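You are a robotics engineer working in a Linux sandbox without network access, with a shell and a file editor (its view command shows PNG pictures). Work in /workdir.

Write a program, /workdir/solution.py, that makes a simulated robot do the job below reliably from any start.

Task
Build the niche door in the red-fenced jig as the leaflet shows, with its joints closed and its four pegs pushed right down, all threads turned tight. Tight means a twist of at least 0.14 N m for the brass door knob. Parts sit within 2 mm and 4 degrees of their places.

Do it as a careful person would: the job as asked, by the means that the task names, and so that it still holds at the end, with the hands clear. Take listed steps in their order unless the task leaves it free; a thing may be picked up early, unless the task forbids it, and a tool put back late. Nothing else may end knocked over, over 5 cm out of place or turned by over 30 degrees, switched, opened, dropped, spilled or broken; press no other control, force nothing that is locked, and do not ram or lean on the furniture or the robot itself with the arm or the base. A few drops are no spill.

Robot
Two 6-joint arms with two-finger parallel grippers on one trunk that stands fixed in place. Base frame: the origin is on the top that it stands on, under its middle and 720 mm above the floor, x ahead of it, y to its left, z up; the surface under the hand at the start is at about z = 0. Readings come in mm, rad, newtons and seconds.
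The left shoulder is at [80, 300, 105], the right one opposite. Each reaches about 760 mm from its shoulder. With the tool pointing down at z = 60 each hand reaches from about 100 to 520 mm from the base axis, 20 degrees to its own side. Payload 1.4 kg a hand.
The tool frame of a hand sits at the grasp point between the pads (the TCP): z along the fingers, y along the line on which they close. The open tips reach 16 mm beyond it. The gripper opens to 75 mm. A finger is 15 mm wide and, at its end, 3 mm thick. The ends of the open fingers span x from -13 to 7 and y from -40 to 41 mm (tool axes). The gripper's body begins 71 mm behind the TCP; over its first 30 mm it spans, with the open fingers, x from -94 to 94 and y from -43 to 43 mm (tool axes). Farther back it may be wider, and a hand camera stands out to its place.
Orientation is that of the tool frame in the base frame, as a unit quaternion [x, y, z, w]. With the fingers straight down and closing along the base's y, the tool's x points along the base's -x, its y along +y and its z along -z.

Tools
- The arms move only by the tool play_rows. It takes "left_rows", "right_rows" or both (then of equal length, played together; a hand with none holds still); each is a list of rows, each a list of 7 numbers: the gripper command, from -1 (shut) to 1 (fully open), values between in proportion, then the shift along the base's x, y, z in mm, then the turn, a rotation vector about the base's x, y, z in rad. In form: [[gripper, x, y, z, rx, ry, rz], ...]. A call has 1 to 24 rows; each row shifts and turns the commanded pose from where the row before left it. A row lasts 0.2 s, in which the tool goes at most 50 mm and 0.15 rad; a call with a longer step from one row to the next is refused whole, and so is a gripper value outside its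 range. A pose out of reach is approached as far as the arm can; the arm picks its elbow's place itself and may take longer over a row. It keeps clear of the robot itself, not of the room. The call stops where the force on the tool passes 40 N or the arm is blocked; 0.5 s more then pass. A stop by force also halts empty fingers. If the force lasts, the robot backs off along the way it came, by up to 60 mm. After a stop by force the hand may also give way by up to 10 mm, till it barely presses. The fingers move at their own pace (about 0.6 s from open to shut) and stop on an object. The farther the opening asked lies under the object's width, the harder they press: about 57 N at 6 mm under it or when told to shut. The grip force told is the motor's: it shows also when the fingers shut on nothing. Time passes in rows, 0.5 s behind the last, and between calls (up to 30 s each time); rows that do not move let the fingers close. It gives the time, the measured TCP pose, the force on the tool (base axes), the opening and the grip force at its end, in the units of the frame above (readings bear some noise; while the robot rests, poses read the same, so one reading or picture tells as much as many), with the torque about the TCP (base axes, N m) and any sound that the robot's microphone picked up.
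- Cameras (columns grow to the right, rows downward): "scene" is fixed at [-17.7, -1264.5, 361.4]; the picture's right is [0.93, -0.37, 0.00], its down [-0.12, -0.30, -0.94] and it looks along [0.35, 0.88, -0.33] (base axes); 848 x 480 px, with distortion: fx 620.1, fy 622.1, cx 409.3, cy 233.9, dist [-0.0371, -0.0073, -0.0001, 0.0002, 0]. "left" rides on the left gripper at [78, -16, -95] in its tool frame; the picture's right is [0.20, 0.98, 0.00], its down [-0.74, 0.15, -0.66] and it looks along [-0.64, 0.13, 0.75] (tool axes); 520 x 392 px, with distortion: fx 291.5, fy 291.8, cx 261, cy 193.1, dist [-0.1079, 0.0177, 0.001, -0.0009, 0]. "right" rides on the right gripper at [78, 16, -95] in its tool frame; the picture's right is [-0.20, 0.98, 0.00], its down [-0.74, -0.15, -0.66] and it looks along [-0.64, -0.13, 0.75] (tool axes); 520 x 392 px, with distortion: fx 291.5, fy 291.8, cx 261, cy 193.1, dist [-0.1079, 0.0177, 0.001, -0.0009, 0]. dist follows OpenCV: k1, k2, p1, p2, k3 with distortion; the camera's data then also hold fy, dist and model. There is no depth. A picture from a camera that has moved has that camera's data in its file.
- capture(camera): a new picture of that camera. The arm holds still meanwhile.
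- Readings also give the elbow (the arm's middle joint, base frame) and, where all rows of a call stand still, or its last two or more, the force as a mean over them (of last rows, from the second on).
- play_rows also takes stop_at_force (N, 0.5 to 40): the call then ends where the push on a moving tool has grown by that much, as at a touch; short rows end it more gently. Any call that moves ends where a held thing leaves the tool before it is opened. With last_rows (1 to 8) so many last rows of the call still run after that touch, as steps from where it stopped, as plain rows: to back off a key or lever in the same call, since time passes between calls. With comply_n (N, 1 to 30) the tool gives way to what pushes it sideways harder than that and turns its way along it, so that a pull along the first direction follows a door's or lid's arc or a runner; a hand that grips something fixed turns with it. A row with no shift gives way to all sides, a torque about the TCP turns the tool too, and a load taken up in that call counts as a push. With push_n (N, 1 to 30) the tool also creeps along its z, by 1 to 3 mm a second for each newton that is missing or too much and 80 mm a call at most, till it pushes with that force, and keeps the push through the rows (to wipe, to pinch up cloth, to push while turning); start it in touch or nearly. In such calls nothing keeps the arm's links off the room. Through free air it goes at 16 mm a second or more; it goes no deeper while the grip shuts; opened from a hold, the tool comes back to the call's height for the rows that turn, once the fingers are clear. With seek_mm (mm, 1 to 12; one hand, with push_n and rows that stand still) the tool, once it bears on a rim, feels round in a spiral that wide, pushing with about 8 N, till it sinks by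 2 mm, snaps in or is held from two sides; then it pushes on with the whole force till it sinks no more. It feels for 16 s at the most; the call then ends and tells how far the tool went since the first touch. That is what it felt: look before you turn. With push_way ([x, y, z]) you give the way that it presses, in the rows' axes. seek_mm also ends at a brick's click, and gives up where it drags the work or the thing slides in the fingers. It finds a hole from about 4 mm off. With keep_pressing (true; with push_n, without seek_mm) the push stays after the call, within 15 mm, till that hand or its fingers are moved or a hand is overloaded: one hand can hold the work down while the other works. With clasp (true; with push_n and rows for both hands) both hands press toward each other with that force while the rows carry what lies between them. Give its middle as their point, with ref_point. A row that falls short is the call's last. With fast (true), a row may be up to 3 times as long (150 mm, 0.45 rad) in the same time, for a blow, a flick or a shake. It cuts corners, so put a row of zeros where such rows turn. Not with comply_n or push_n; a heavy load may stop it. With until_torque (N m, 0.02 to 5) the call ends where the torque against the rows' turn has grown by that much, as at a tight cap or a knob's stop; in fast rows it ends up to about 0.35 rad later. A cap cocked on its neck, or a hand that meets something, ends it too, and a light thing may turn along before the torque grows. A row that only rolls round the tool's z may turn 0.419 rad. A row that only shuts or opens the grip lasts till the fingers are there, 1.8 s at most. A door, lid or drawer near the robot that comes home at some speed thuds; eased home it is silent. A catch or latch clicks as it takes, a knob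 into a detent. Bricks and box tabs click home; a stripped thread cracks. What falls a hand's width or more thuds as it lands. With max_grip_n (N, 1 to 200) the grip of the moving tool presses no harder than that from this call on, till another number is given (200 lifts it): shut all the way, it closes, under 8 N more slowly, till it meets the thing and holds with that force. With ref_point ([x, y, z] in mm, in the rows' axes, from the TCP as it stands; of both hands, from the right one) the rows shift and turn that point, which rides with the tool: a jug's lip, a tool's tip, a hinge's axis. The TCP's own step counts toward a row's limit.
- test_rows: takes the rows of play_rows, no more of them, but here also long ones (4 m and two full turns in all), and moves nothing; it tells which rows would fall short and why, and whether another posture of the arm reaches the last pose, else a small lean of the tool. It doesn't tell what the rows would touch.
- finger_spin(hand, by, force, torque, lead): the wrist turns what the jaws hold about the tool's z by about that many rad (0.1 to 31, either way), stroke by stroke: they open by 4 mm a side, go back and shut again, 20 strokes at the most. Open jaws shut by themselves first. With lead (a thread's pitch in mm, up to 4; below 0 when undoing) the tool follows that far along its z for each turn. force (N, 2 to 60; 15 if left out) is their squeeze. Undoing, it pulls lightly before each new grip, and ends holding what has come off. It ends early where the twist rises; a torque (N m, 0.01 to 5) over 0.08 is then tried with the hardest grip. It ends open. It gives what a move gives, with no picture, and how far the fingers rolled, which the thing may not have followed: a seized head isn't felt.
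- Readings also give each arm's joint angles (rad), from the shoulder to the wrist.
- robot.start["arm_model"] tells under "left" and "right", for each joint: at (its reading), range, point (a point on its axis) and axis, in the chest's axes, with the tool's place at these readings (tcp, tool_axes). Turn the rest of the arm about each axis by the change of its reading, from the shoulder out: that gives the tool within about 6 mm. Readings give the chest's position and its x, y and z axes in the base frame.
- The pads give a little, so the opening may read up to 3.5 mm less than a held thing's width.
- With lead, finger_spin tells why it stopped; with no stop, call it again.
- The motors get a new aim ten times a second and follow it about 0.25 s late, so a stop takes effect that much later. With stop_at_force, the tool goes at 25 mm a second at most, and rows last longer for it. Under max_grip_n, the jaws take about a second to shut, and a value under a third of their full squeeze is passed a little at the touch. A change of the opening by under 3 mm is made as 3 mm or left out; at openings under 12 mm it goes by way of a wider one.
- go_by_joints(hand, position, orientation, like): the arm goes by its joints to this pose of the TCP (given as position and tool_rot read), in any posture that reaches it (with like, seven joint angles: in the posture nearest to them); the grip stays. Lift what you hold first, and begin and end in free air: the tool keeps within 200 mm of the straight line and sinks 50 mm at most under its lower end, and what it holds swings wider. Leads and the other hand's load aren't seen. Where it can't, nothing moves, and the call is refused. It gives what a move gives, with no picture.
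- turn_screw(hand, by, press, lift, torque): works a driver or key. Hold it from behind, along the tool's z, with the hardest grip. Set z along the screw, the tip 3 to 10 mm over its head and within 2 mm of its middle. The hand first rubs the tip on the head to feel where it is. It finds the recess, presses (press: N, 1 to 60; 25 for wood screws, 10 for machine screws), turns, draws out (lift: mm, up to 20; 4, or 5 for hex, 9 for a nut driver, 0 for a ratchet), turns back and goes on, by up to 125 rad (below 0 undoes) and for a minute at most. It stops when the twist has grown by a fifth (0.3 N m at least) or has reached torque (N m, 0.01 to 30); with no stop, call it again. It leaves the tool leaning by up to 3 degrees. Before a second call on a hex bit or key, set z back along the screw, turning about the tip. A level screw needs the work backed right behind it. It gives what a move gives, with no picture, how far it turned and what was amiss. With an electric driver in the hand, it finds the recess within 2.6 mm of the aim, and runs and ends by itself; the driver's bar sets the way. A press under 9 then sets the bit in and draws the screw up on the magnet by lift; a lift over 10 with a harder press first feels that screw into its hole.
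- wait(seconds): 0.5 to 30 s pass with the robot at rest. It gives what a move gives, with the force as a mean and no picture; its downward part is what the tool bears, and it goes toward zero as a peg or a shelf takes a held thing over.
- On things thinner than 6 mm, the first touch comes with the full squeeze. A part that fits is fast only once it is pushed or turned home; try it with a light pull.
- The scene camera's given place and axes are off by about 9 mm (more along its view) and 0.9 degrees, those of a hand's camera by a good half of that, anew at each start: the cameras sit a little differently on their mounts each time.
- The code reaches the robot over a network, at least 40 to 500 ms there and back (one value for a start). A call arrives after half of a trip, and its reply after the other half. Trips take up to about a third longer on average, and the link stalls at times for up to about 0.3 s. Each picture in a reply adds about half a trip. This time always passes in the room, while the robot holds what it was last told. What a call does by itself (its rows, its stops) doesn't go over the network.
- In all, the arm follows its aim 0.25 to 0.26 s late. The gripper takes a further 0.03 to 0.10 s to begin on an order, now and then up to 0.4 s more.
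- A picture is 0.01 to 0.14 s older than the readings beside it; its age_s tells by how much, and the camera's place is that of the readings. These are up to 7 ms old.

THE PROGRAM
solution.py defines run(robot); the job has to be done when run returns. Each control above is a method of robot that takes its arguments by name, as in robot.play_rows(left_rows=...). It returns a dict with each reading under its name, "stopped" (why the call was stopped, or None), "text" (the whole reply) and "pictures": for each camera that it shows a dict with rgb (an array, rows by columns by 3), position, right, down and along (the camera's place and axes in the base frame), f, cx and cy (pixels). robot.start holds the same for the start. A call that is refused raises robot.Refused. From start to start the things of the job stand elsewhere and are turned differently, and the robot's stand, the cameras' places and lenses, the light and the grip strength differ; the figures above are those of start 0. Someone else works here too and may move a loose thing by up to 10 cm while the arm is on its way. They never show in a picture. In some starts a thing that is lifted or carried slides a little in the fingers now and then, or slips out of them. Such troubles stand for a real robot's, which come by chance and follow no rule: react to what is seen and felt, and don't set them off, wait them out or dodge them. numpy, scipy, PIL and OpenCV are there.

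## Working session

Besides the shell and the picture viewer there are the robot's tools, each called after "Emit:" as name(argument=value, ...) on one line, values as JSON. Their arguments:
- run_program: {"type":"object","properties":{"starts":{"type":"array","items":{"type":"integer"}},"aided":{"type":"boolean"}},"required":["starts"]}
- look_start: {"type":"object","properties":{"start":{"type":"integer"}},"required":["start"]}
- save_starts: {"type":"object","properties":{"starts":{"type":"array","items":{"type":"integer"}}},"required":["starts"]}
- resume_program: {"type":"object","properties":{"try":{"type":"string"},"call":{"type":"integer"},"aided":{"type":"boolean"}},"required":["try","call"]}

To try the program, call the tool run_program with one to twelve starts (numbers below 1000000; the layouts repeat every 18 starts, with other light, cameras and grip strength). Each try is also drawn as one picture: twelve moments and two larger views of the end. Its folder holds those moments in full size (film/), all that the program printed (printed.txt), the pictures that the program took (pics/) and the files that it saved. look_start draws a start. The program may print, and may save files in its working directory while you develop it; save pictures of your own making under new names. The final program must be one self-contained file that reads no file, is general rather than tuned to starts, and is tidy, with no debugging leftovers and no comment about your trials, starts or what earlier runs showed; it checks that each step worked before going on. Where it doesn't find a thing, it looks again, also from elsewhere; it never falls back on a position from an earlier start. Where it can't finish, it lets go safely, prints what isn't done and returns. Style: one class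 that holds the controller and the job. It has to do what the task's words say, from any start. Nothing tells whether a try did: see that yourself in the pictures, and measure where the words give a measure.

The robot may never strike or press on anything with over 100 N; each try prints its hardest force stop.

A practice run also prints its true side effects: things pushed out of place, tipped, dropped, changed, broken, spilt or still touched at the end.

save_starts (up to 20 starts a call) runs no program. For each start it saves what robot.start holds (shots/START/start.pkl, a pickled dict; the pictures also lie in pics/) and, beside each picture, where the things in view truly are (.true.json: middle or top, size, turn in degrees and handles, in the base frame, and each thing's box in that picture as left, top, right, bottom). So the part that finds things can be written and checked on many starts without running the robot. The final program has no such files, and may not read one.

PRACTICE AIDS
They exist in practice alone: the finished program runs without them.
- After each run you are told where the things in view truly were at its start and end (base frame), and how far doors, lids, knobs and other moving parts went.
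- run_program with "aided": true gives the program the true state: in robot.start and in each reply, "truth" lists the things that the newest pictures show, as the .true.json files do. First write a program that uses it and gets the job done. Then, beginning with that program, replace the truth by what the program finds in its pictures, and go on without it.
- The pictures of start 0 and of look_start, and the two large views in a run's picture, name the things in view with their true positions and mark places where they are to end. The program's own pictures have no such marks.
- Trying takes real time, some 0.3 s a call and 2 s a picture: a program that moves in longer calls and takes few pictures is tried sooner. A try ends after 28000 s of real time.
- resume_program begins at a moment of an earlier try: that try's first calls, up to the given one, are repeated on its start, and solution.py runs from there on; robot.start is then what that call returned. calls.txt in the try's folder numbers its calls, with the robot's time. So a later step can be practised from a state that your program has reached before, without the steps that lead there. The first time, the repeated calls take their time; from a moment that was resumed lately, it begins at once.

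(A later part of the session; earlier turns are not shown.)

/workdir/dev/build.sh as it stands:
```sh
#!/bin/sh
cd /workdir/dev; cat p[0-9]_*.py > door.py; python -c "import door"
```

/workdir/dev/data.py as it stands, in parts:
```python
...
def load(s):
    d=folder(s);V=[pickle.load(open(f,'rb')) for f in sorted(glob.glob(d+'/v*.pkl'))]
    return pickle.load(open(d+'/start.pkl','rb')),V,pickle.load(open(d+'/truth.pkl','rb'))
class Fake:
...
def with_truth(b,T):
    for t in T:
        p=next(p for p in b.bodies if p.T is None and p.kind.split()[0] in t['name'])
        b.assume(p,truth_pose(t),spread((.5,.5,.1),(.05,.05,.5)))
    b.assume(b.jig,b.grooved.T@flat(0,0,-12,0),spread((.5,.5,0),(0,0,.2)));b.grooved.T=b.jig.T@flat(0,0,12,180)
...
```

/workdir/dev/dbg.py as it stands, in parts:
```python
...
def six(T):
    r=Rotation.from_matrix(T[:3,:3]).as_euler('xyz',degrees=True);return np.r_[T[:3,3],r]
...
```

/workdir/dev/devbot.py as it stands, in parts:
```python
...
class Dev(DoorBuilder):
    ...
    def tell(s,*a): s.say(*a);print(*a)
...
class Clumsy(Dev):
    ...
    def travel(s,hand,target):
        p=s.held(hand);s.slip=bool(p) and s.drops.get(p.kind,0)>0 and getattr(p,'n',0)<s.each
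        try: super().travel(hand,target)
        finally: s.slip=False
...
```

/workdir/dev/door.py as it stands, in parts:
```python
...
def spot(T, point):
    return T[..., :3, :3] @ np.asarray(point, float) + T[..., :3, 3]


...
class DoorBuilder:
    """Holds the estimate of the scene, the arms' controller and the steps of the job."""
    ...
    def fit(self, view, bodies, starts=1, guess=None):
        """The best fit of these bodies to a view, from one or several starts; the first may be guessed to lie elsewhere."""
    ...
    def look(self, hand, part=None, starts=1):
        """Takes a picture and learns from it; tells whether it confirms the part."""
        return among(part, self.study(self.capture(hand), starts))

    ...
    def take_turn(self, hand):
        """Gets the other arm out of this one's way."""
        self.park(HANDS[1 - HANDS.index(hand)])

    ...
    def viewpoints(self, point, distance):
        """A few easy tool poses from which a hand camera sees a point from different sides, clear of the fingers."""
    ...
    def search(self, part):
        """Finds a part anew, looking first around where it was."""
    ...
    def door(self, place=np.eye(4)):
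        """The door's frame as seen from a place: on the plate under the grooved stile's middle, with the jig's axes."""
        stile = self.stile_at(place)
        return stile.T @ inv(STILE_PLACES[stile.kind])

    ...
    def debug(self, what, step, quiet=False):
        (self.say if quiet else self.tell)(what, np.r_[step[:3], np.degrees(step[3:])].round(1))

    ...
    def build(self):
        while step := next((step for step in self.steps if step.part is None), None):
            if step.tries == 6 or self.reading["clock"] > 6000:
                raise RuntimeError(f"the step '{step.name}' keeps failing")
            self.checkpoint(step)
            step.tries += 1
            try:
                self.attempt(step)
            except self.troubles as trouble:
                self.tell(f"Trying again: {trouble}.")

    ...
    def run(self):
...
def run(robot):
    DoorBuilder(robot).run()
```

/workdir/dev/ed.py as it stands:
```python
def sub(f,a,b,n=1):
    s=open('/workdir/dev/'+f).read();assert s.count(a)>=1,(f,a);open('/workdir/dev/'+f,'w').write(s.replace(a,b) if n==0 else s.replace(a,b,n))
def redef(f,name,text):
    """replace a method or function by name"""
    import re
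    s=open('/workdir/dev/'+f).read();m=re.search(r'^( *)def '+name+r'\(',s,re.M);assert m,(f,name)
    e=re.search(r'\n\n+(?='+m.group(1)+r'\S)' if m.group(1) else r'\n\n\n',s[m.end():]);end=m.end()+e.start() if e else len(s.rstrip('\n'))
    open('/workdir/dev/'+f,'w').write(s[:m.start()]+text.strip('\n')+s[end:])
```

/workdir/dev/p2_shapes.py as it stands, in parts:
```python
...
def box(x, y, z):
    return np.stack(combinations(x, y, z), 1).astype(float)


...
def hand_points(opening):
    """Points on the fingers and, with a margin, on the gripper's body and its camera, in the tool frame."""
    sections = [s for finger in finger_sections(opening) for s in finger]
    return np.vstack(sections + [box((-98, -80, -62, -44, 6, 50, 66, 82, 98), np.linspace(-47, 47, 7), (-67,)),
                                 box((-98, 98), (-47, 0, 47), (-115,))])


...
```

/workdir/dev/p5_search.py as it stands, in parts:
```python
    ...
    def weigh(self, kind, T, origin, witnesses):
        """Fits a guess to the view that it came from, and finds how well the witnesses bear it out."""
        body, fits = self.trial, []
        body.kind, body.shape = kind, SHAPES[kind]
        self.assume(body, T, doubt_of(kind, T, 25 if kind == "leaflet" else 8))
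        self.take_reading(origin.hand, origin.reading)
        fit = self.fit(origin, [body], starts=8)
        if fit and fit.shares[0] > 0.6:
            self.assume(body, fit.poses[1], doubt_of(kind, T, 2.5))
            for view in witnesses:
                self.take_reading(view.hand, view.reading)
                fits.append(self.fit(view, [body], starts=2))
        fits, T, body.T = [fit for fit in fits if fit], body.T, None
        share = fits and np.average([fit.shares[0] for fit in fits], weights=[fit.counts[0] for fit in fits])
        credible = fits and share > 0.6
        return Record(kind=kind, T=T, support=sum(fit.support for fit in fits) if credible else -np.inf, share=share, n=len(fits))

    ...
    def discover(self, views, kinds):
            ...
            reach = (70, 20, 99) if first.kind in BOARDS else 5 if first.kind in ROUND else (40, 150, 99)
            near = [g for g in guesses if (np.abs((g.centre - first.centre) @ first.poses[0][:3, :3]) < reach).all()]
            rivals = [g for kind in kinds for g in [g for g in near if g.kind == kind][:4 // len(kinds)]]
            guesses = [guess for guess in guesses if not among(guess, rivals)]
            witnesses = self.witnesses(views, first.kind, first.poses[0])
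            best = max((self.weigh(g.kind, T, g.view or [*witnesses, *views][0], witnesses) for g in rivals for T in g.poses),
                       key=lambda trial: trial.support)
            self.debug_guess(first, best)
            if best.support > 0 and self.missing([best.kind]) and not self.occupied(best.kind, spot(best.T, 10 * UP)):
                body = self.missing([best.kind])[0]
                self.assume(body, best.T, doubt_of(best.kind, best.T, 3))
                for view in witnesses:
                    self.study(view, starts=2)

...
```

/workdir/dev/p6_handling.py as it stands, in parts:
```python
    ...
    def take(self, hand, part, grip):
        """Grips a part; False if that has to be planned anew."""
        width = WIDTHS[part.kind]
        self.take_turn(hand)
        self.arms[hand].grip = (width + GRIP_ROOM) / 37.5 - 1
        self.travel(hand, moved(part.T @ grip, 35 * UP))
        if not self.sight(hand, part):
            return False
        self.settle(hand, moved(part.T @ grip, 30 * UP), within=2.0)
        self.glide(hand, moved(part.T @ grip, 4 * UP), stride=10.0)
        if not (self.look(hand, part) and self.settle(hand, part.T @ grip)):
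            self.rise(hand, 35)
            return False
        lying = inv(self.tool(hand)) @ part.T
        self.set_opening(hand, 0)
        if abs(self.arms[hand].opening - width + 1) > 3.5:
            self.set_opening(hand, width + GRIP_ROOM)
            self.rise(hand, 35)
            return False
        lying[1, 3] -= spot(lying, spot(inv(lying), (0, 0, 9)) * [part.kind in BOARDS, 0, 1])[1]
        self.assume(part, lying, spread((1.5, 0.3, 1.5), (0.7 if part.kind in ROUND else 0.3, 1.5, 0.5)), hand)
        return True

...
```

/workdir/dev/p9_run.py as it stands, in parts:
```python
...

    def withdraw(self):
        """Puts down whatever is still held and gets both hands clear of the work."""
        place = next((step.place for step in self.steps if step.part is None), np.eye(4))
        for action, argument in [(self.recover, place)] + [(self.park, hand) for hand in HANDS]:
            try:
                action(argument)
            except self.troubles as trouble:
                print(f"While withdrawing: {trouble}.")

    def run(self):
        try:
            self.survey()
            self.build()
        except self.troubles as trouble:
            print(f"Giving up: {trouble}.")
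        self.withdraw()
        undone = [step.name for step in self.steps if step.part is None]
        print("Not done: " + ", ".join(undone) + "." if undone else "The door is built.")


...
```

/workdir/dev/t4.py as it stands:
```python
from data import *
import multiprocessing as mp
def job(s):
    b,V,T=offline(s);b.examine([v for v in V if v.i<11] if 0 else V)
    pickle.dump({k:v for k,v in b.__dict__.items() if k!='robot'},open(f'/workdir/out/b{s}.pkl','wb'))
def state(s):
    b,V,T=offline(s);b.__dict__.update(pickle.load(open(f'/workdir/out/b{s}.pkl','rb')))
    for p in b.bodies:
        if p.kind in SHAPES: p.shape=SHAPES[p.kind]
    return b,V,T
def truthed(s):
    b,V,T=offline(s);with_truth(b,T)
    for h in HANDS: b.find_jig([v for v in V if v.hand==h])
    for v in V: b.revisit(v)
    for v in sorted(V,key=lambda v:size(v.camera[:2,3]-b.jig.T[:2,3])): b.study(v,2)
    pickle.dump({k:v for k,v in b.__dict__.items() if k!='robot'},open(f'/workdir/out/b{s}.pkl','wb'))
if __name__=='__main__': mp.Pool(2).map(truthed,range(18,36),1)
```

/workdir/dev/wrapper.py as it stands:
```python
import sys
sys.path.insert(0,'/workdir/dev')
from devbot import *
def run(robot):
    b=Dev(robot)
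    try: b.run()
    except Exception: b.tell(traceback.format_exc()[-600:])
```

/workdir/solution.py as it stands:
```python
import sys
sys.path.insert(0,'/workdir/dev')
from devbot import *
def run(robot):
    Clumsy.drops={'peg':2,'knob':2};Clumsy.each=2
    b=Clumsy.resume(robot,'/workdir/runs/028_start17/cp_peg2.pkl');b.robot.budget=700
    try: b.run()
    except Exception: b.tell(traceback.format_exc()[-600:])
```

```bash
cd /workdir; cat dev/t25.py; cat dev/t14.py; ls runs | tail -20; ls runs/029*/ | head -30; cat dev/resume.sh
```

```text
from data import *
ims=[]
for s in (18,21,24):
    st=pickle.load(open(f'/workdir/shots/{s}/start.pkl','rb'));p=st['pictures']['scene'];cam=frame(p['position'],[p['right'],p['down'],p['along']])
    T=pose(st['right_position'],Rotation.from_quat(st['right_tool_rot']).as_rotvec())
    c=project(p,cam,carry(T,[(0,0,-90)]))[0].astype(int);k=4;R=65
    im=cv2.resize(np.clip((np.pad(p['rgb'],((R,R),(R,R),(0,0)))[c[1]:c[1]+2*R,c[0]:c[0]+2*R]/255.)**.6*255,0,255).astype(np.uint8),None,fx=k,fy=k,interpolation=cv2.INTER_CUBIC)
    for P,col in((box((-94,94),(-43,43),(-71,-101)),(255,0,0)),(np.vstack([x for f in finger_sections(75) for x in f]),(0,255,0))):
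        for u in (project(p,cam,carry(T,P))-c+R+.5)*k: cv2.circle(im,tuple(u.astype(int)),2,col,-1)
    ims.append(im);print(s,p['position'],p['along'])
cv2.imwrite('/workdir/out/a.png',np.hstack(ims)[:,:,::-1])
"""offline planning over all layouts with truth: which carries are planned"""
from data import *
import multiprocessing as mp
from t4 import state
def lying_fix(b,T):
    for t in T:
        if t['tilt']:
            p=min(b.pegs,key=lambda p:size(p.T[:2,3]-t['centre'][:2]));p.T=flat(*t['centre'][:2],0,float(os.environ.get('Y',t['yaw']+90)))@ATTITUDES["peg"][1]
def job(s):
    st,V,T=load(s);b=DoorBuilder(Fake(st));with_truth(b,T);lying_fix(b,T);b.table_span=[f(p.T[1,3] for p in b.known()) for f in(min,max)];out=[]
    for name,parts,place,work in [(t.name,t.parts,t.place,t.work) for t in b.steps[:-1]]:
        free=[p for p in parts if not p.fitted];k=free[0].kind;D=b.door()
        if k in ROUND:
            turns=place@flat(yaw=np.arange(0,360,15));sw=-120*(k=='knob');goals=D@np.stack([moved(turns,20*UP),turns@flat(yaw=sw/2),turns@flat(yaw=sw)],1)
        else:
            gaps={'rail':(42,0),'slat':(211.2+place[1,3],20),'studded stile':(43,15)}[k];goals=np.array([[D@pose((0,-g,0))@place for g in gaps]])
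        o=''
        for i in range(5):
            p=b.plan(free,goals,k=='knob')
            if p is None: o+='NONE%s'%[six(q.T)[[0,1,5]].round() for q in free];break
            pit=np.degrees(np.arccos(min(1,-(p.part.T@p.way@p.hold)[2,2])))
            o+=p.hand[0].upper()+('%.0f'%pit if pit>25 else '')
            if p.rest is None: o+=('!%.0f'%p.cost if p.cost>6 else '');break
            p.part.T=p.rest
        else: o+='LOOP'
        q=p.part if p else free[0];q.T=D@place;q.fitted=True;out.append(o)
    print(s-18,*out,flush=True)
if __name__=='__main__': mp.Pool(2).map(job,[int(a)+18 for a in sys.argv[1:]] or range(18,36),1)
021_start33
021_start34
021_start35
022_start0
023_start0
024_start0
025_start1
025_start2
025_start3
025_start4
026_start3
027_start1
027_start12
027_start17
027_start2
028_start1
028_start12
028_start14
028_start17
029_start17
calls.pkl
calls.txt
cp_peg2.pkl
cp_peg2_1.pkl
cp_peg2_2.pkl
cp_peg2_3.pkl
cp_peg2_4.pkl
cp_peg2_5.pkl
f519.pkl
f522.pkl
f532.pkl
f537.pkl
f542.pkl
f544.pkl
f547.pkl
f556.pkl
f558.pkl
f564.pkl
f566.pkl
f569.pkl
f576.pkl
f579.pkl
f583.pkl
f596.pkl
f598.pkl
f603.pkl
f605.pkl
f607.pkl
f613.pkl
f618.pkl
#!/bin/sh
# resume.sh RUNDIR NAME
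sed "s#Dev(robot)#Dev.resume(robot,'/workdir/runs/$1/cp_$2.pkl')#" /workdir/dev/wrapper.py > /workdir/solution.py; grep "checkpoint $2 " /workdir/runs/$1/log.txt
```

```bash
cd /workdir; export OMP_NUM_THREADS=1 OPENBLAS_NUM_THREADS=1; sed -i 's/(18,21,24)/(0,3,6)/' dev/t25.py; cd dev; python t25.py; grep -n "^#79[5-9]\|^#80[0-6]" ../runs/029_start17/log.txt | cut -c1-200
```

```text
0 [  -17.7 -1264.5   361.4] [ 0.35  0.88 -0.33]
3 [  80.6 -109.5 1181.2] [ 0.17 -0.11 -0.98]
6 [-359.9  848.3  407.7] [ 0.72 -0.61 -0.31]
511:#795 t1700.1 l n7 g-1.00 d[-58.1   62.06 -65.38  -0.33  -0.53 -14.3 ]  -> [ 181.8 -110.4   63.2] F[ 1.6 -0.2  0.8] w7.8 
513:#796 look l dtool [ 1.22  0.21  0.06 -0.01 -0.08  0.1 ] [('groo', 59, 0.85), ('rail', 9, 1.0)]
515:#796 look l dtool [ 0.05  0.04  0.02  0.   -0.03 -0.01] [('groo', 58, 0.86), ('rail', 8, 1.0)]
517:#797 t1703.6 l n3 g-1.00 d[ -3.51  -0.27 -17.08   0.63   0.06  -0.52]  -> [ 178.9 -111.1   47.8] F[ 0.1  0.7 -0.3] w7.8 
518:#798 t1704.8 l n1 g-1.00 d[-0.3   0.37 -1.25  0.22  0.09 -0.08]  -> [ 178.9 -111.9   46.6] F[-0.4  0.5  0.2] w7.8 
519:#799 t1705.9 l n1 g-1.00 d[-0.29  0.98 -0.35  0.29  0.1  -0.12]  -> [ 177.4 -109.3   45.3] F[-0.8  0.3 -0.5] w7.8 
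520:#800 t1707.0 l n1 g-1.00 d[ 0.88 -0.96  0.66 -0.31 -0.37  0.25]  -> [ 178.  -110.9   45.2] F[ 3.1 -1.   0.1] w7.8 
521:#801 t1708.4 l n2 g-1.00 d[ 0.53  0.25 -5.07 -0.23  0.03  0.16]  -> [ 178.6 -110.9   45.1] F[1.  0.2 2.9] w7.8 
522:#802 t1709.7 l n1 g-0.20 d[0. 0. 0. 0. 0. 0.] {'max_grip_n': 200} -> [ 178.7 -110.8   45.1] F[0.3 0.2 2.6] w30.0 
523:#803 t1711.4 l n3 g-0.20 d[ 0.34  0.63 35.11  0.   -0.    0.  ]  -> [ 178.1 -108.9   73.4] F[ 1.5 -1.7  0.5] w30.0 
525:#804 look l dtool [ 0.26 -0.31  0.27 -0.09 -0.05 -0.08] [('jig', 87, 0.94), ('groo', 52, 0.81), ('rail', 26, 1.0)]
526:#805 t1713.8 l n3 g-0.20 d[ 0.27  0.53 28.96  0.   -0.    0.  ]  -> [ 179.  -107.8  101. ] F[ 0.1  0.3 -0.9] w30.0 
527:#806 t1719.5 l n24 g-0.20 d[168.08 465.05  13.35  17.11 -35.73  39.59]  -> [348.4 356.2 115.4] F[1.8 0.2 0.6] w30.0 
```

View /workdir/out/a.png

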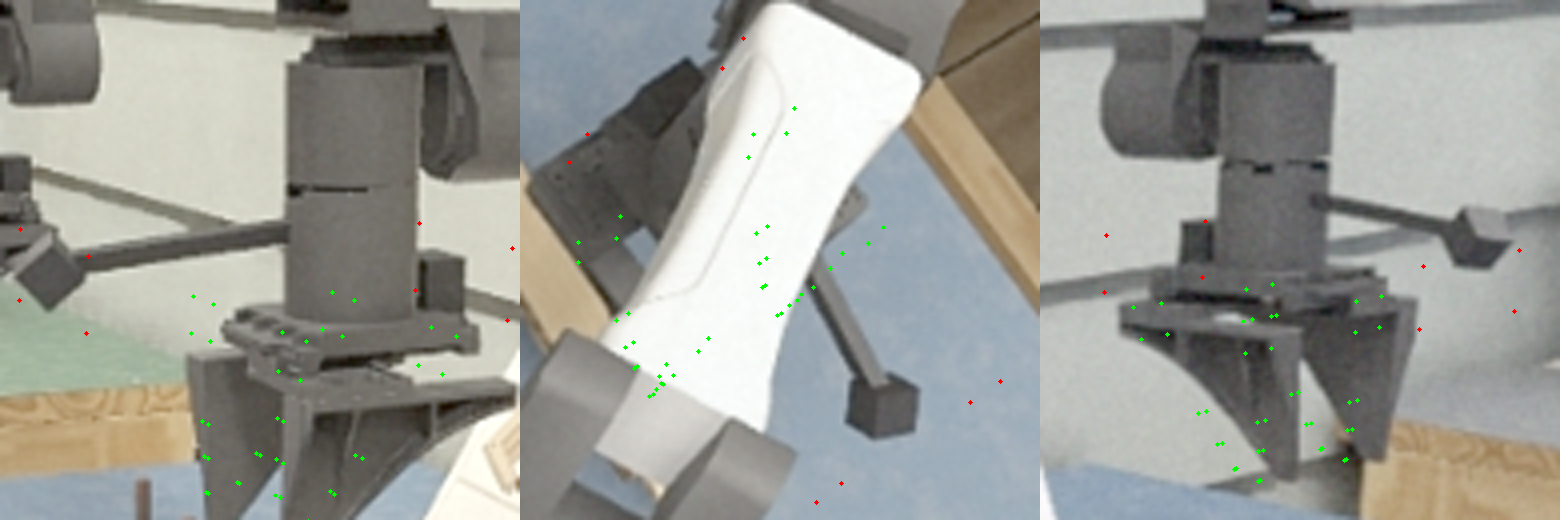

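```bash
cd /workdir/dev; export OMP_NUM_THREADS=1 OPENBLAS_NUM_THREADS=1; cat > /tmp/e.py <<'EOF'
from ed import *
sub('p2_shapes.py','''    return np.vstack(sections + [box((-98, -80, -62, -44, 6, 50, 66, 82, 98), np.linspace(-47, 47, 7), (-67,)),
                                 box((-98, 98), (-47, 0, 47), (-115,))])''','''    return np.vstack(sections + [box((-100, -80, -62, -44, 6), np.linspace(-47, 47, 7), (-66,)),
                                 box((50, 72, 94), np.linspace(-43, 43, 5), (-71,)), box((-100, 94), (-43, 0, 43), (-115,))])''')
sub('p5_search.py','''        share = fits and np.average([fit.shares[0] for fit in fits], weights=[fit.counts[0] for fit in fits])
        credible = fits and share > 0.6
        return Record(kind=kind, T=T, support=sum(fit.support for fit in fits) if credible else -np.inf, share=share, n=len(fits))''','''        credible = fits and np.average([fit.shares[0] for fit in fits], weights=[fit.counts[0] for fit in fits]) > 0.6
        return Record(kind=kind, T=T, support=sum(fit.support for fit in fits) if credible else -np.inf)''')
sub('p5_search.py','if best.support > 0 and','if best.support > 8 and')
sub('p6_handling.py','''        self.look(hand, part)


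    def set_aside''','''        self.look(hand, part)

    def set_aside''')
EOF
PYTHONPATH=. python /tmp/e.py; ./build.sh; time python t14.py
```

```text
1 R R29R R R R28 R R R R40 R47 R
0 R R R R R R R L R R40 R40R
2 R35 RL L L L R L L L L RL
3 R R R R28R LR R L32 L R32 R32 R
4 R35 RL L L L R L L L L32 R32L
5 R35 RL L L L R L L L L RL
7 R35 R L L L R L L L L RL
6 R35 R L L L R L L L L R
8 R35 R L L L R L L L L32 RL
9 R35!7 RR L L L R L L L L RL
10 R R R LR LR R R L R32 R40 R47R
11 R35 R L L LL RL L L L L32 RL
12 R35!6 RR L L L RL L L L L RL
13 R35 R L L LL L L L L L32 RL
14 R R R LR LR NONE[array([ 592., -640.,   32.])] R L R R40 R
16 R35 R L L L R L L L L LL
15 R35 R L L L RL L L L L RL
17 R R35R R R LR R R R R LR40 RR
real	0m14.276s
user	0m23.436s
sys	0m3.109s
```

```bash
cd /workdir/dev; cat > final.py <<'EOF'
"""door.py -> ../solution.py without the development hooks"""
import re,subprocess,sys
subprocess.run('/workdir/dev/build.sh',check=True)
s=open('/workdir/dev/door.py').read()
s=re.sub(r'\n    def debug(_guess)?\(.*\n        .*\n','',s)
s=s.replace('self.tell(f"Trying again','print(f"Trying again')
s=re.sub(r'(?m)^ +self\.(debug|debug_guess|say|tell|checkpoint)\(.*\n','',s)
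assert not re.search(r'debug|\.tell|\.say|checkpoint',s)
compile(s,'solution.py','exec')
open(sys.argv[1] if sys.argv[1:] else '/workdir/solution.py','w').write(s);print(s.count('\n'),'lines')
EOF
python final.py; cd ..; python -c "import solution"; python -m pyflakes solution.py 2>&1 | head; awk 'length>125' solution.py | wc -l
```

```text
1876 lines
python3.13: No module named pyflakes
7
```

Emit:
run_program(starts=[41])

```text
start 41: the program ran to its end; ended at 1414 s after 791 calls; force stops 0; side effects: none; picture: runs/030_start41/film.png
truly, at the start (base frame, mm): studded door stile middle [296.0, -95.0, 15.0], turned -91.0 degrees; door rail middle [287.0, -178.0, 10.0], turned -8.0 degrees; door rail middle [393.0, -263.0, 10.0], turned 0.0 degrees; beadboard slat middle [333.0, 365.0, 8.0], turned -79.0 degrees; beadboard slat middle [147.0, 488.0, 8.0], turned -32.0 degrees; beadboard slat middle [412.0, 564.0, 8.0], turned 68.0 degrees; walnut peg middle [281.0, 432.0, 18.0], turned 106.0 degrees; walnut peg middle [492.0, 297.0, 18.0], turned 55.0 degrees; walnut peg middle [592.0, 327.0, 18.0], turned -59.0 degrees; walnut peg middle [500.0, 360.0, 18.0], turned 80.0 degrees; brass door knob middle [269.0, -359.0, 14.0], turned 128.0 degrees; leaflet middle [610.0, 16.0, 133.0], turned -88.0 degrees; grooved door stile middle [340.0, 233.0, 22.0], turned -90.0 degrees
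truly, at the end (base frame, mm): studded door stile middle [339.0, 38.0, 27.0], turned -90.0 degrees; door rail middle [237.0, 136.0, 22.0], turned -90.0 degrees; door rail middle [442.0, 136.0, 22.0], turned 90.0 degrees; beadboard slat middle [339.0, 188.0, 20.0], turned -90.0 degrees; beadboard slat middle [339.0, 138.0, 20.0], turned -90.0 degrees; beadboard slat middle [339.0, 88.0, 20.0], turned -90.0 degrees; walnut peg middle [442.0, 226.0, 32.0], turned -165.0 degrees; walnut peg middle [443.0, 45.0, 32.0], turned -74.0 degrees; walnut peg middle [236.0, 227.0, 32.0], turned 141.0 degrees; brass door knob middle [339.0, 38.0, 45.0], turned 129.0 degrees; grooved door stile middle [339.0, 233.0, 22.0], turned -90.0 degrees
Trying again: the left arm was stopped: stopped in row 9 (left hand): the held thing left the tool; the commanded pose is now the measured one.
The door is built.
```

View /workdir/runs/030_start41/film.png

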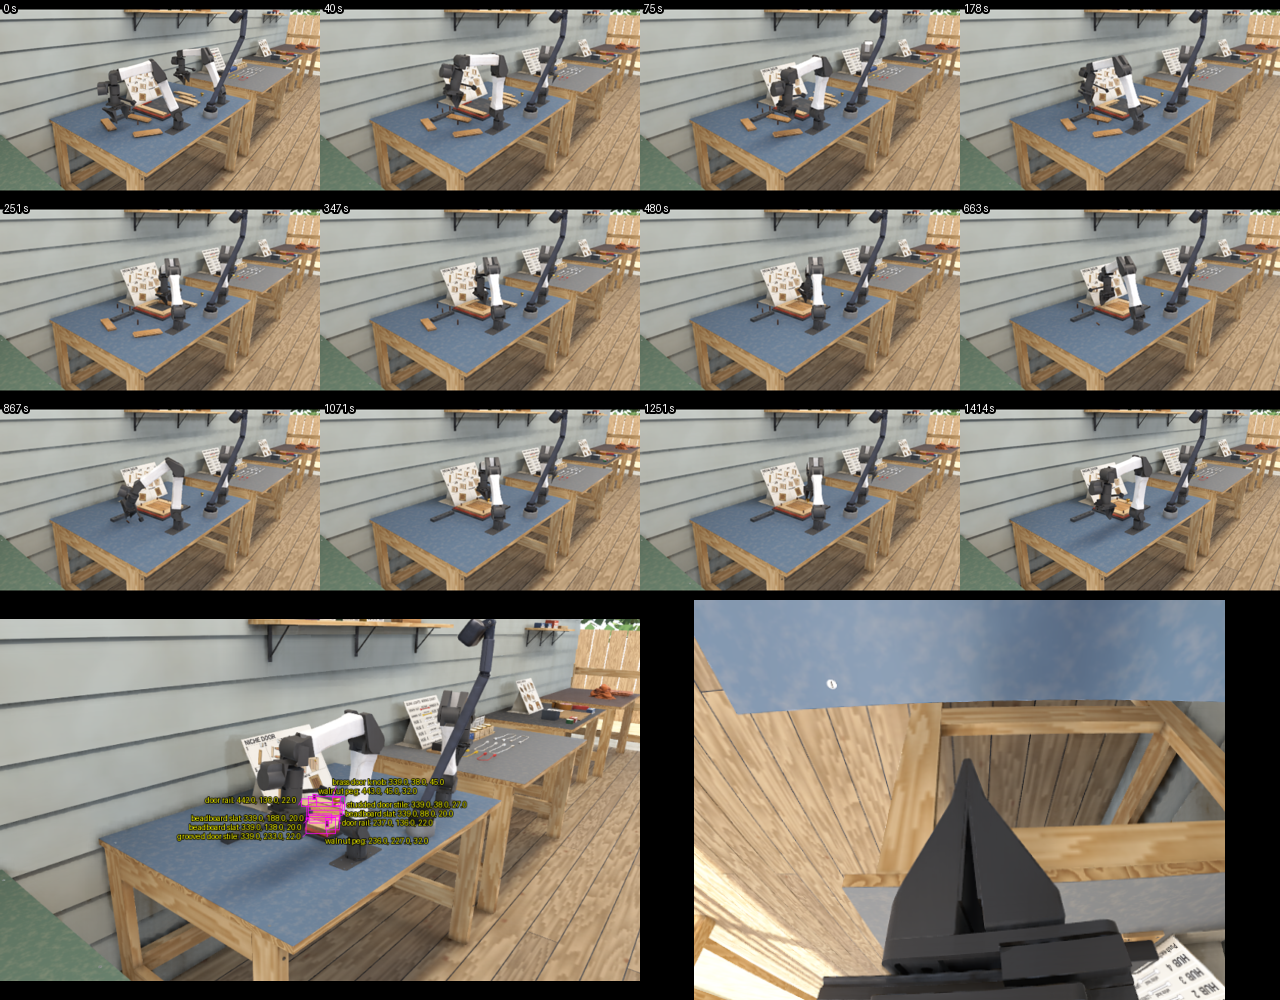

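```bash
cd /workdir; ls runs/030_start41 | head; ls runs/030_start41/film; cat runs/030_start41/printed.txt; ls runs/030_start41/pics | wc -l; head -5 runs/030_start41/calls.txt | cut -c1-250; grep -n "left the tool" runs/030_start41/calls.txt | cut -c1-250
```

```text
calls.txt
film
film.png
pics
printed.txt
solution.py
00_0s.png
01_40s.png
02_75s.png
03_178s.png
04_251s.png
05_347s.png
06_480s.png
07_663s.png
08_867s.png
09_1071s.png
10_1251s.png
11_1414s.png
Trying again: the left arm was stopped: stopped in row 9 (left hand): the held thing left the tool; the commanded pose is now the measured one.
The door is built.
266
1 5.5 s play_rows
2 6.5 s play_rows
3 11.8 s play_rows
4 11.9 s capture
5 15.1 s play_rows
```

```bash
cd /workdir; ls runs/030_start41/pics/*.png | tail -4; cat > dev/last.py <<'EOF'
"""last pictures of runs -> out/a.png"""
import sys,glob,cv2,numpy as np,re
ims=[]
for r in sys.argv[1:]:
    fs=sorted(glob.glob(r+'/pics/*.png'),key=lambda f:int(re.findall(r'(\d+)_',f.split('/')[-1])[0]))
    im=cv2.imread(fs[-1]);cv2.putText(im,r.split('/')[-1],(5,20),0,.6,(0,255,0),2);ims.append(cv2.resize(im,(520,392)))
while len(ims)%3 and len(ims)>3: ims.append(ims[0]*0)
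n=min(3,len(ims));cv2.imwrite('/workdir/out/a.png',np.vstack([np.hstack(ims[i:i+n]) for i in range(0,len(ims),n)]))
EOF
python dev/last.py runs/030_start41; python -c "
import cv2;a=cv2.imread('out/a.png');cv2.imwrite('out/a.png',cv2.resize(a,None,fx=2,fy=2,interpolation=cv2.INTER_CUBIC))"
```

```text
runs/030_start41/pics/837_right.png
runs/030_start41/pics/839_right.png
runs/030_start41/pics/841_right.png
runs/030_start41/pics/847_left.png
```

View /workdir/out/a.png

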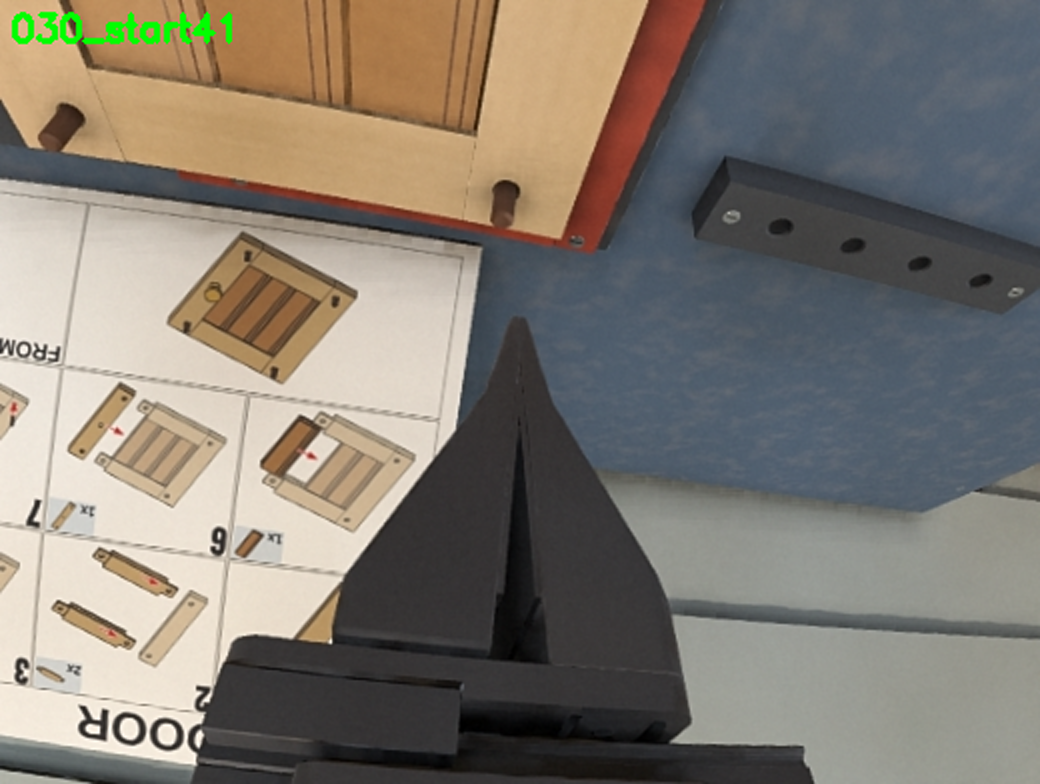

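```bash
cd /workdir; ls runs/030_start41/pics/*.png | tail -12 | tr '\n' ' '; python -c "
import cv2,glob,numpy as np
fs=sorted(glob.glob('runs/030_start41/pics/*.png'))[-6:]
a=[cv2.imread(f) for f in fs];cv2.imwrite('out/a.png',np.vstack([np.hstack(a[:3]),np.hstack(a[3:])]))"
```

```text
runs/030_start41/pics/769_left.png runs/030_start41/pics/785_left.png runs/030_start41/pics/799_left.png runs/030_start41/pics/806_left.png runs/030_start41/pics/819_left.png runs/030_start41/pics/821_left.png runs/030_start41/pics/826_right.png runs/030_start41/pics/828_right.png runs/030_start41/pics/837_right.png runs/030_start41/pics/839_right.png runs/030_start41/pics/841_right.png runs/030_start41/pics/847_left.png 
```

View /workdir/out/a.png

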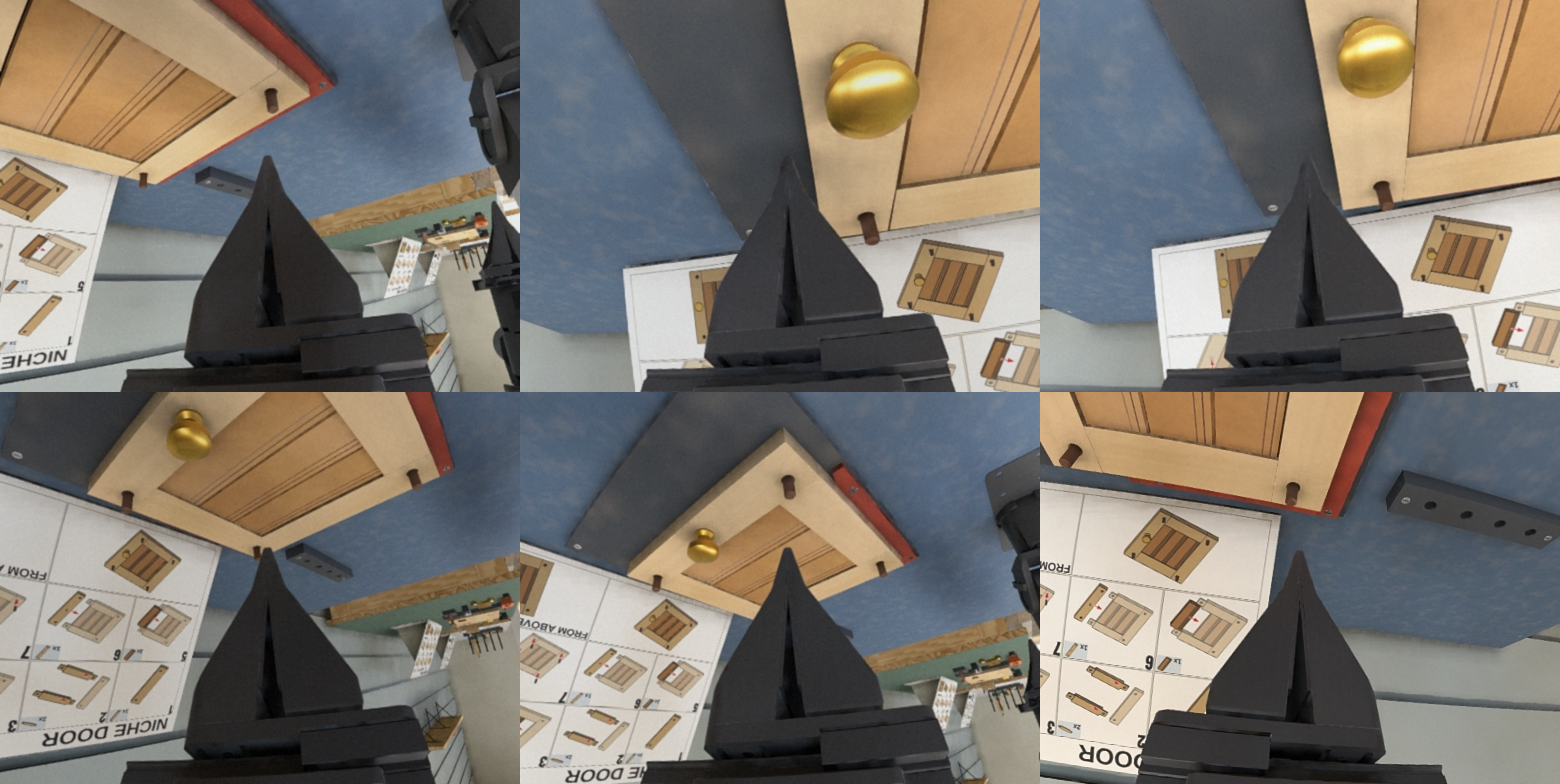

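```bash
cd /workdir/dev; export OMP_NUM_THREADS=1 OPENBLAS_NUM_THREADS=1; cat > /tmp/e.py <<'EOF'
from ed import *
sub('p9_run.py','''    def withdraw(self):''','''    def stand_back(self):
        """Ends with one hand parked and the other high over the door."""
        for hand, T in islice(self.viewpoints(spot(self.door(), (0, -100, 19)), 430), 1):
            self.take_turn(hand)
            self.travel(hand, T)

    def withdraw(self):''')
sub('p9_run.py','''            self.build()
        except self.troubles as trouble:
            print(f"Giving up: {trouble}.")
        self.withdraw()
''','''            self.build()
            self.stand_back()
        except self.troubles as trouble:
            print(f"Giving up: {trouble}.")
            self.withdraw()
''')
sub('devbot.py','>3300','>7000')
EOF
PYTHONPATH=. python /tmp/e.py; ./build.sh; cat > t26.py <<'EOF'
from data import *
for s in range(18,36):
    st,V,T=load(s);b=DoorBuilder(Fake(st));with_truth(b,T)
    print(s-18,[(h,six(t)[:3].round()) for h,t in islice(b.viewpoints(spot(b.door(),(0,-100,19)),430),1)])
EOF
python t26.py | sort -u -k2 | head; cp wrapper.py ../solution.py
```

```text
3 [('left', array([211.,  57., 213.]))]
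0 [('left', array([211., -43., 213.]))]
6 [('right', array([ 211., -141.,  213.]))]
2 [('right', array([211., -91., 213.]))]
```

Emit:
run_program(starts=[43,44,46,47,50,52], aided=true)

```text
start 43: the program ran to its end; ended at 1014 s after 543 calls; force stops 0; side effects: none; picture: runs/031_start43/film.png
truly, at the start (base frame, mm): studded door stile middle [392.0, -106.0, 15.0], turned -89.0 degrees; door rail middle [341.0, -182.0, 10.0], turned -7.0 degrees; door rail middle [322.0, -394.0, 10.0], turned 81.0 degrees; beadboard slat middle [284.0, 334.0, 8.0], turned -87.0 degrees; beadboard slat middle [228.0, 438.0, 8.0], turned -75.0 degrees; beadboard slat middle [127.0, 574.0, 8.0], turned 78.0 degrees; walnut peg middle [464.0, 454.0, 18.0], turned -101.0 degrees; walnut peg middle [587.0, 360.0, 18.0], turned -64.0 degrees; walnut peg middle [511.0, 298.0, 18.0], turned 66.0 degrees; walnut peg middle [472.0, 361.0, 18.0], turned -79.0 degrees; brass door knob middle [524.0, -327.0, 14.0], turned 21.0 degrees; grooved door stile middle [340.0, 233.0, 22.0], turned -90.0 degrees
truly, at the end (base frame, mm): studded door stile middle [339.0, 38.0, 27.0], turned -90.0 degrees; door rail middle [442.0, 136.0, 22.0], turned 90.0 degrees; door rail middle [237.0, 136.0, 22.0], turned -90.0 degrees; beadboard slat middle [340.0, 138.0, 20.0], turned -90.0 degrees; beadboard slat middle [340.0, 188.0, 20.0], turned -90.0 degrees; beadboard slat middle [340.0, 89.0, 20.0], turned -90.0 degrees; walnut peg middle [236.0, 227.0, 32.0], turned -118.0 degrees; walnut peg middle [236.0, 44.0, 32.0], turned -72.0 degrees; walnut peg middle [443.0, 44.0, 32.0], turned 32.0 degrees; walnut peg middle [443.0, 227.0, 32.0], turned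 -101.0 degrees; brass door knob middle [524.0, -327.0, 14.0], turned 21.0 degrees; grooved door stile middle [339.0, 233.0, 22.0], turned -90.0 degrees
hold slat True [ 1.1 -0.1  4.8  0.3 -0.7 -0.3]
Trying again: the left arm was stopped: stopped in row 12 (left hand): the held thing left the tool; the commanded pose is now the measured one.
search slat [294. 509.  58.]
found [254. 524.  -0.  -0.   0. 129.]
Trying again: no knob could be taken.
Trying again: no knob could be taken.
Trying again: no knob could be taken.
Trying again: no knob could be taken.
Trying again: no knob could be taken.
Trying again: no knob could be taken.
Giving up: the step 'knob' keeps failing.
Not done: knob, door against the back fence.

start 44: the program ran to its end; ended at 380 s after 186 calls; force stops 0; side effects: none; picture: runs/031_start44/film.png
truly, at the start (base frame, mm): studded door stile middle [284.0, -138.0, 15.0], turned -101.0 degrees; door rail middle [535.0, -303.0, 10.0], turned -33.0 degrees; door rail middle [232.0, -314.0, 10.0], turned -177.0 degrees; beadboard slat middle [237.0, 336.0, 8.0], turned -102.0 degrees; beadboard slat middle [331.0, 488.0, 8.0], turned -76.0 degrees; beadboard slat middle [329.0, 597.0, 8.0], turned -101.0 degrees; walnut peg middle [563.0, 498.0, 18.0], turned 139.0 degrees; walnut peg middle [464.0, 411.0, 18.0], turned -175.0 degrees; walnut peg middle [530.0, 412.0, 18.0], turned -61.0 degrees; walnut peg middle [402.0, 307.0, 18.0], turned -71.0 degrees; brass door knob middle [461.0, -163.0, 14.0], turned -19.0 degrees; grooved door stile middle [340.0, 233.0, 22.0], turned -90.0 degrees; leaflet middle [588.0, 91.0, 133.0], turned -91.0 degrees
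truly, at the end (base frame, mm): studded door stile middle [284.0, -138.0, 15.0], turned -101.0 degrees; door rail middle [444.0, 135.0, 22.0], turned -90.0 degrees; door rail middle [232.0, -314.0, 10.0], turned -177.0 degrees; beadboard slat middle [237.0, 336.0, 8.0], turned -102.0 degrees; beadboard slat middle [331.0, 488.0, 8.0], turned -76.0 degrees; beadboard slat middle [329.0, 597.0, 8.0], turned -101.0 degrees; walnut peg middle [563.0, 498.0, 18.0], turned 139.0 degrees; walnut peg middle [464.0, 411.0, 18.0], turned -175.0 degrees; walnut peg middle [530.0, 412.0, 18.0], turned -61.0 degrees; walnut peg middle [402.0, 307.0, 18.0], turned -71.0 degrees; brass door knob middle [461.0, -163.0, 14.0], turned -19.0 degrees; grooved door stile middle [341.0, 233.0, 22.0], turned -90.0 degrees
Trying again: the right arm has no free way.
Trying again: the right arm was stopped: stopped in row 7 (right hand): the held thing left the tool; the commanded pose is now the measured one.
search rail [ 439. -267.  177.]
found [ 366. -272.    0.   -0.    0.  159.]
Trying again: the right arm was stopped: out of reach.
Trying again: the right arm was stopped: out of reach.
Trying again: the right arm was stopped: out of reach.
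Trying again: the right arm was stopped: out of reach.
Trying again: the right arm was stopped: out of reach.
Trying again: the right arm was stopped: out of reach.
Giving up: the step 'rail 2' keeps failing.
Not done: rail 2, slat 1, slat 2, slat 3, studded stile, peg 1, peg 2, peg 3, peg 4, knob, door against the back fence.

start 46: the program ran to its end; ended at 1237 s after 688 calls; force stops 0; side effects: none; picture: runs/031_start46/film.png
truly, at the start (base frame, mm): studded door stile middle [274.0, -395.0, 15.0], turned -90.0 degrees; door rail middle [334.0, -682.0, 10.0], turned -137.0 degrees; door rail middle [251.0, -503.0, 10.0], turned -26.0 degrees; beadboard slat middle [298.0, 55.0, 8.0], turned -103.0 degrees; beadboard slat middle [395.0, 266.0, 8.0], turned 178.0 degrees; beadboard slat middle [297.0, 339.0, 8.0], turned 179.0 degrees; walnut peg middle [537.0, 51.0, 18.0], turned -45.0 degrees; walnut peg middle [358.0, 125.0, 18.0], turned -41.0 degrees; walnut peg middle [416.0, 106.0, 18.0], turned 26.0 degrees; walnut peg middle [428.0, -7.0, 18.0], turned 46.0 degrees; leaflet middle [625.0, -216.0, 133.0], turned -79.0 degrees; grooved door stile middle [340.0, -67.0, 22.0], turned -90.0 degrees
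truly, at the end (base frame, mm): studded door stile middle [338.0, -262.0, 27.0], turned -90.0 degrees; door rail middle [237.0, -165.0, 22.0], turned -90.0 degrees; door rail middle [441.0, -165.0, 22.0], turned 90.0 degrees; beadboard slat middle [339.0, -112.0, 20.0], turned -90.0 degrees; beadboard slat middle [339.0, -211.0, 20.0], turned -90.0 degrees; beadboard slat middle [339.0, -162.0, 20.0], turned -90.0 degrees; walnut peg middle [235.0, -256.0, 32.0], turned -16.0 degrees; walnut peg middle [236.0, -73.0, 32.0], turned -101.0 degrees; walnut peg middle [442.0, -256.0, 32.0], turned -2.0 degrees; walnut peg middle [443.0, -74.0, 32.0], turned 58.0 degrees
slat [-0.3  7.5  0.1 -0.  -0.   0.1]
slat [-0.3  7.5  0.1 -0.  -0.   0.1]
slat [-0.2  7.5  0.1 -0.  -0.   0.1]
slat [-0.4  7.5  0.1 -0.  -0.   0. ]
slat [-0.2  7.5  0.1 -0.  -0.   0. ]
Trying again: no knob could be taken.
Trying again: no knob could be taken.
Trying again: no knob could be taken.
Trying again: no knob could be taken.
Trying again: no knob could be taken.
Trying again: no knob could be taken.
Giving up: the step 'knob' keeps failing.
Not done: knob, door against the back fence.

start 47: the program ran to its end; ended at 1846 s after 834 calls; force stops 0; side effects: none; picture: runs/031_start47/film.png
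truly, at the start (base frame, mm): studded door stile middle [433.0, -79.0, 15.0], turned 91.0 degrees; door rail middle [300.0, -235.0, 10.0], turned 37.0 degrees; door rail middle [387.0, -411.0, 10.0], turned -170.0 degrees; beadboard slat middle [229.0, 332.0, 8.0], turned 79.0 degrees; beadboard slat middle [242.0, 455.0, 8.0], turned -71.0 degrees; beadboard slat middle [344.0, 629.0, 8.0], turned 67.0 degrees; walnut peg middle [566.0, 481.0, 18.0], turned 63.0 degrees; walnut peg middle [389.0, 431.0, 18.0], turned 103.0 degrees; walnut peg middle [502.0, 287.0, 18.0], turned -167.0 degrees; walnut peg middle [464.0, 325.0, 18.0], turned 57.0 degrees; brass door knob middle [552.0, -342.0, 14.0], turned -52.0 degrees; grooved door stile middle [340.0, 233.0, 22.0], turned -90.0 degrees; leaflet middle [665.0, 175.0, 133.0], turned -89.0 degrees
truly, at the end (base frame, mm): studded door stile middle [340.0, 38.0, 27.0], turned -90.0 degrees; door rail middle [443.0, 136.0, 22.0], turned 90.0 degrees; door rail middle [238.0, 136.0, 22.0], turned -90.0 degrees; beadboard slat middle [340.0, 88.0, 20.0], turned -90.0 degrees; beadboard slat middle [340.0, 188.0, 20.0], turned -90.0 degrees; beadboard slat middle [340.0, 138.0, 20.0], turned -90.0 degrees; walnut peg middle [237.0, 45.0, 32.0], turned 50.0 degrees; walnut peg middle [443.0, 226.0, 32.0], turned -135.0 degrees; walnut peg middle [444.0, 45.0, 32.0], turned 165.0 degrees; walnut peg middle [236.0, 227.0, 32.0], turned 128.0 degrees; brass door knob middle [340.0, 38.0, 45.0], turned 161.0 degrees; grooved door stile middle [340.0, 233.0, 22.0], turned -90.0 degrees
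tight [ 0.21  0.31 -0.08  0.07  0.29  0.62] idle 0.04 strokes 9
The door is built.

start 50: the program ran to its end; ended at 1718 s after 845 calls; force stops 0; side effects: none; picture: runs/031_start50/film.png
truly, at the start (base frame, mm): studded door stile middle [592.0, -640.0, 15.0], turned -58.0 degrees; door rail middle [296.0, -534.0, 10.0], turned -6.0 degrees; door rail middle [149.0, -655.0, 10.0], turned 9.0 degrees; beadboard slat middle [288.0, 52.0, 8.0], turned -93.0 degrees; beadboard slat middle [530.0, 160.0, 8.0], turned -177.0 degrees; beadboard slat middle [223.0, 228.0, 8.0], turned 81.0 degrees; walnut peg middle [440.0, 175.0, 24.0], turned -90.0 degrees; walnut peg middle [440.0, 135.0, 24.0], turned -90.0 degrees; walnut peg middle [494.0, 9.0, 18.0], turned 78.0 degrees; walnut peg middle [373.0, -1.0, 18.0], turned -12.0 degrees; brass door knob middle [506.0, -512.0, 14.0], turned -107.0 degrees; grooved door stile middle [340.0, -67.0, 22.0], turned -90.0 degrees
truly, at the end (base frame, mm): studded door stile middle [339.0, -262.0, 27.0], turned -90.0 degrees; door rail middle [442.0, -164.0, 22.0], turned 90.0 degrees; door rail middle [237.0, -164.0, 22.0], turned -90.0 degrees; beadboard slat middle [340.0, -112.0, 20.0], turned -90.0 degrees; beadboard slat middle [339.0, -212.0, 20.0], turned -90.0 degrees; beadboard slat middle [339.0, -162.0, 20.0], turned -90.0 degrees; walnut peg middle [236.0, -74.0, 32.0], turned -144.0 degrees; walnut peg middle [236.0, -255.0, 32.0], turned -61.0 degrees; walnut peg middle [443.0, -255.0, 32.0], turned 45.0 degrees; walnut peg middle [443.0, -74.0, 32.0], turned 15.0 degrees; brass door knob middle [339.0, -262.0, 45.0], turned -91.0 degrees; grooved door stile middle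 [340.0, -67.0, 22.0], turned -90.0 degrees
search slat [287.  50.   0.]
found [320. 121.   0.  -0.  -0.  -2.]
Trying again: the left arm was stopped: stopped in row 2 (left hand): the held thing left the tool; the commanded pose is now the measured one.
Trying again: the left arm was stopped: stopped in row 1 (left hand): the held thing left the tool; the commanded pose is now the measured one.
search slat [221. 228.  19.]
found [221. 226.   0.  -0.   0. 171.]
dragged [-45.2  29.6  -0.    0.    0.  -18.4]
tight [ 0.33 -0.01  0.18  0.32  0.48  0.67] idle 0.04 strokes 9
The door is built.

start 52: the program ran to its end; ended at 1440 s after 813 calls; force stops 0; side effects: none; picture: runs/031_start52/film.png
truly, at the start (base frame, mm): studded door stile middle [543.0, -224.0, 15.0], turned 161.0 degrees; door rail middle [360.0, -397.0, 10.0], turned 177.0 degrees; door rail middle [358.0, -152.0, 10.0], turned 10.0 degrees; beadboard slat middle [300.0, 346.0, 8.0], turned -83.0 degrees; beadboard slat middle [508.0, 497.0, 8.0], turned 173.0 degrees; beadboard slat middle [272.0, 492.0, 8.0], turned -167.0 degrees; walnut peg middle [440.0, 475.0, 24.0], turned -90.0 degrees; walnut peg middle [387.0, 427.0, 18.0], turned 7.0 degrees; walnut peg middle [411.0, 400.0, 18.0], turned 26.0 degrees; walnut peg middle [499.0, 303.0, 18.0], turned 44.0 degrees; brass door knob middle [517.0, 25.0, 14.0], turned -15.0 degrees; grooved door stile middle [340.0, 233.0, 22.0], turned -90.0 degrees
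truly, at the end (base frame, mm): studded door stile middle [340.0, 38.0, 27.0], turned -90.0 degrees; door rail middle [238.0, 136.0, 22.0], turned -90.0 degrees; door rail middle [443.0, 136.0, 22.0], turned 90.0 degrees; beadboard slat middle [340.0, 188.0, 20.0], turned -90.0 degrees; beadboard slat middle [340.0, 88.0, 20.0], turned -90.0 degrees; beadboard slat middle [340.0, 138.0, 20.0], turned -90.0 degrees; walnut peg middle [236.0, 45.0, 32.0], turned -170.0 degrees; walnut peg middle [443.0, 226.0, 32.0], turned -15.0 degrees; walnut peg middle [236.0, 226.0, 32.0], turned 102.0 degrees; walnut peg middle [444.0, 45.0, 32.0], turned 16.0 degrees; brass door knob middle [340.0, 38.0, 45.0], turned -163.0 degrees; grooved door stile middle [340.0, 233.0, 22.0], turned -90.0 degrees
tight [ 0.19  0.38 -0.01  0.18  0.25  0.5 ] idle 0.04 strokes 9
The door is built.
```

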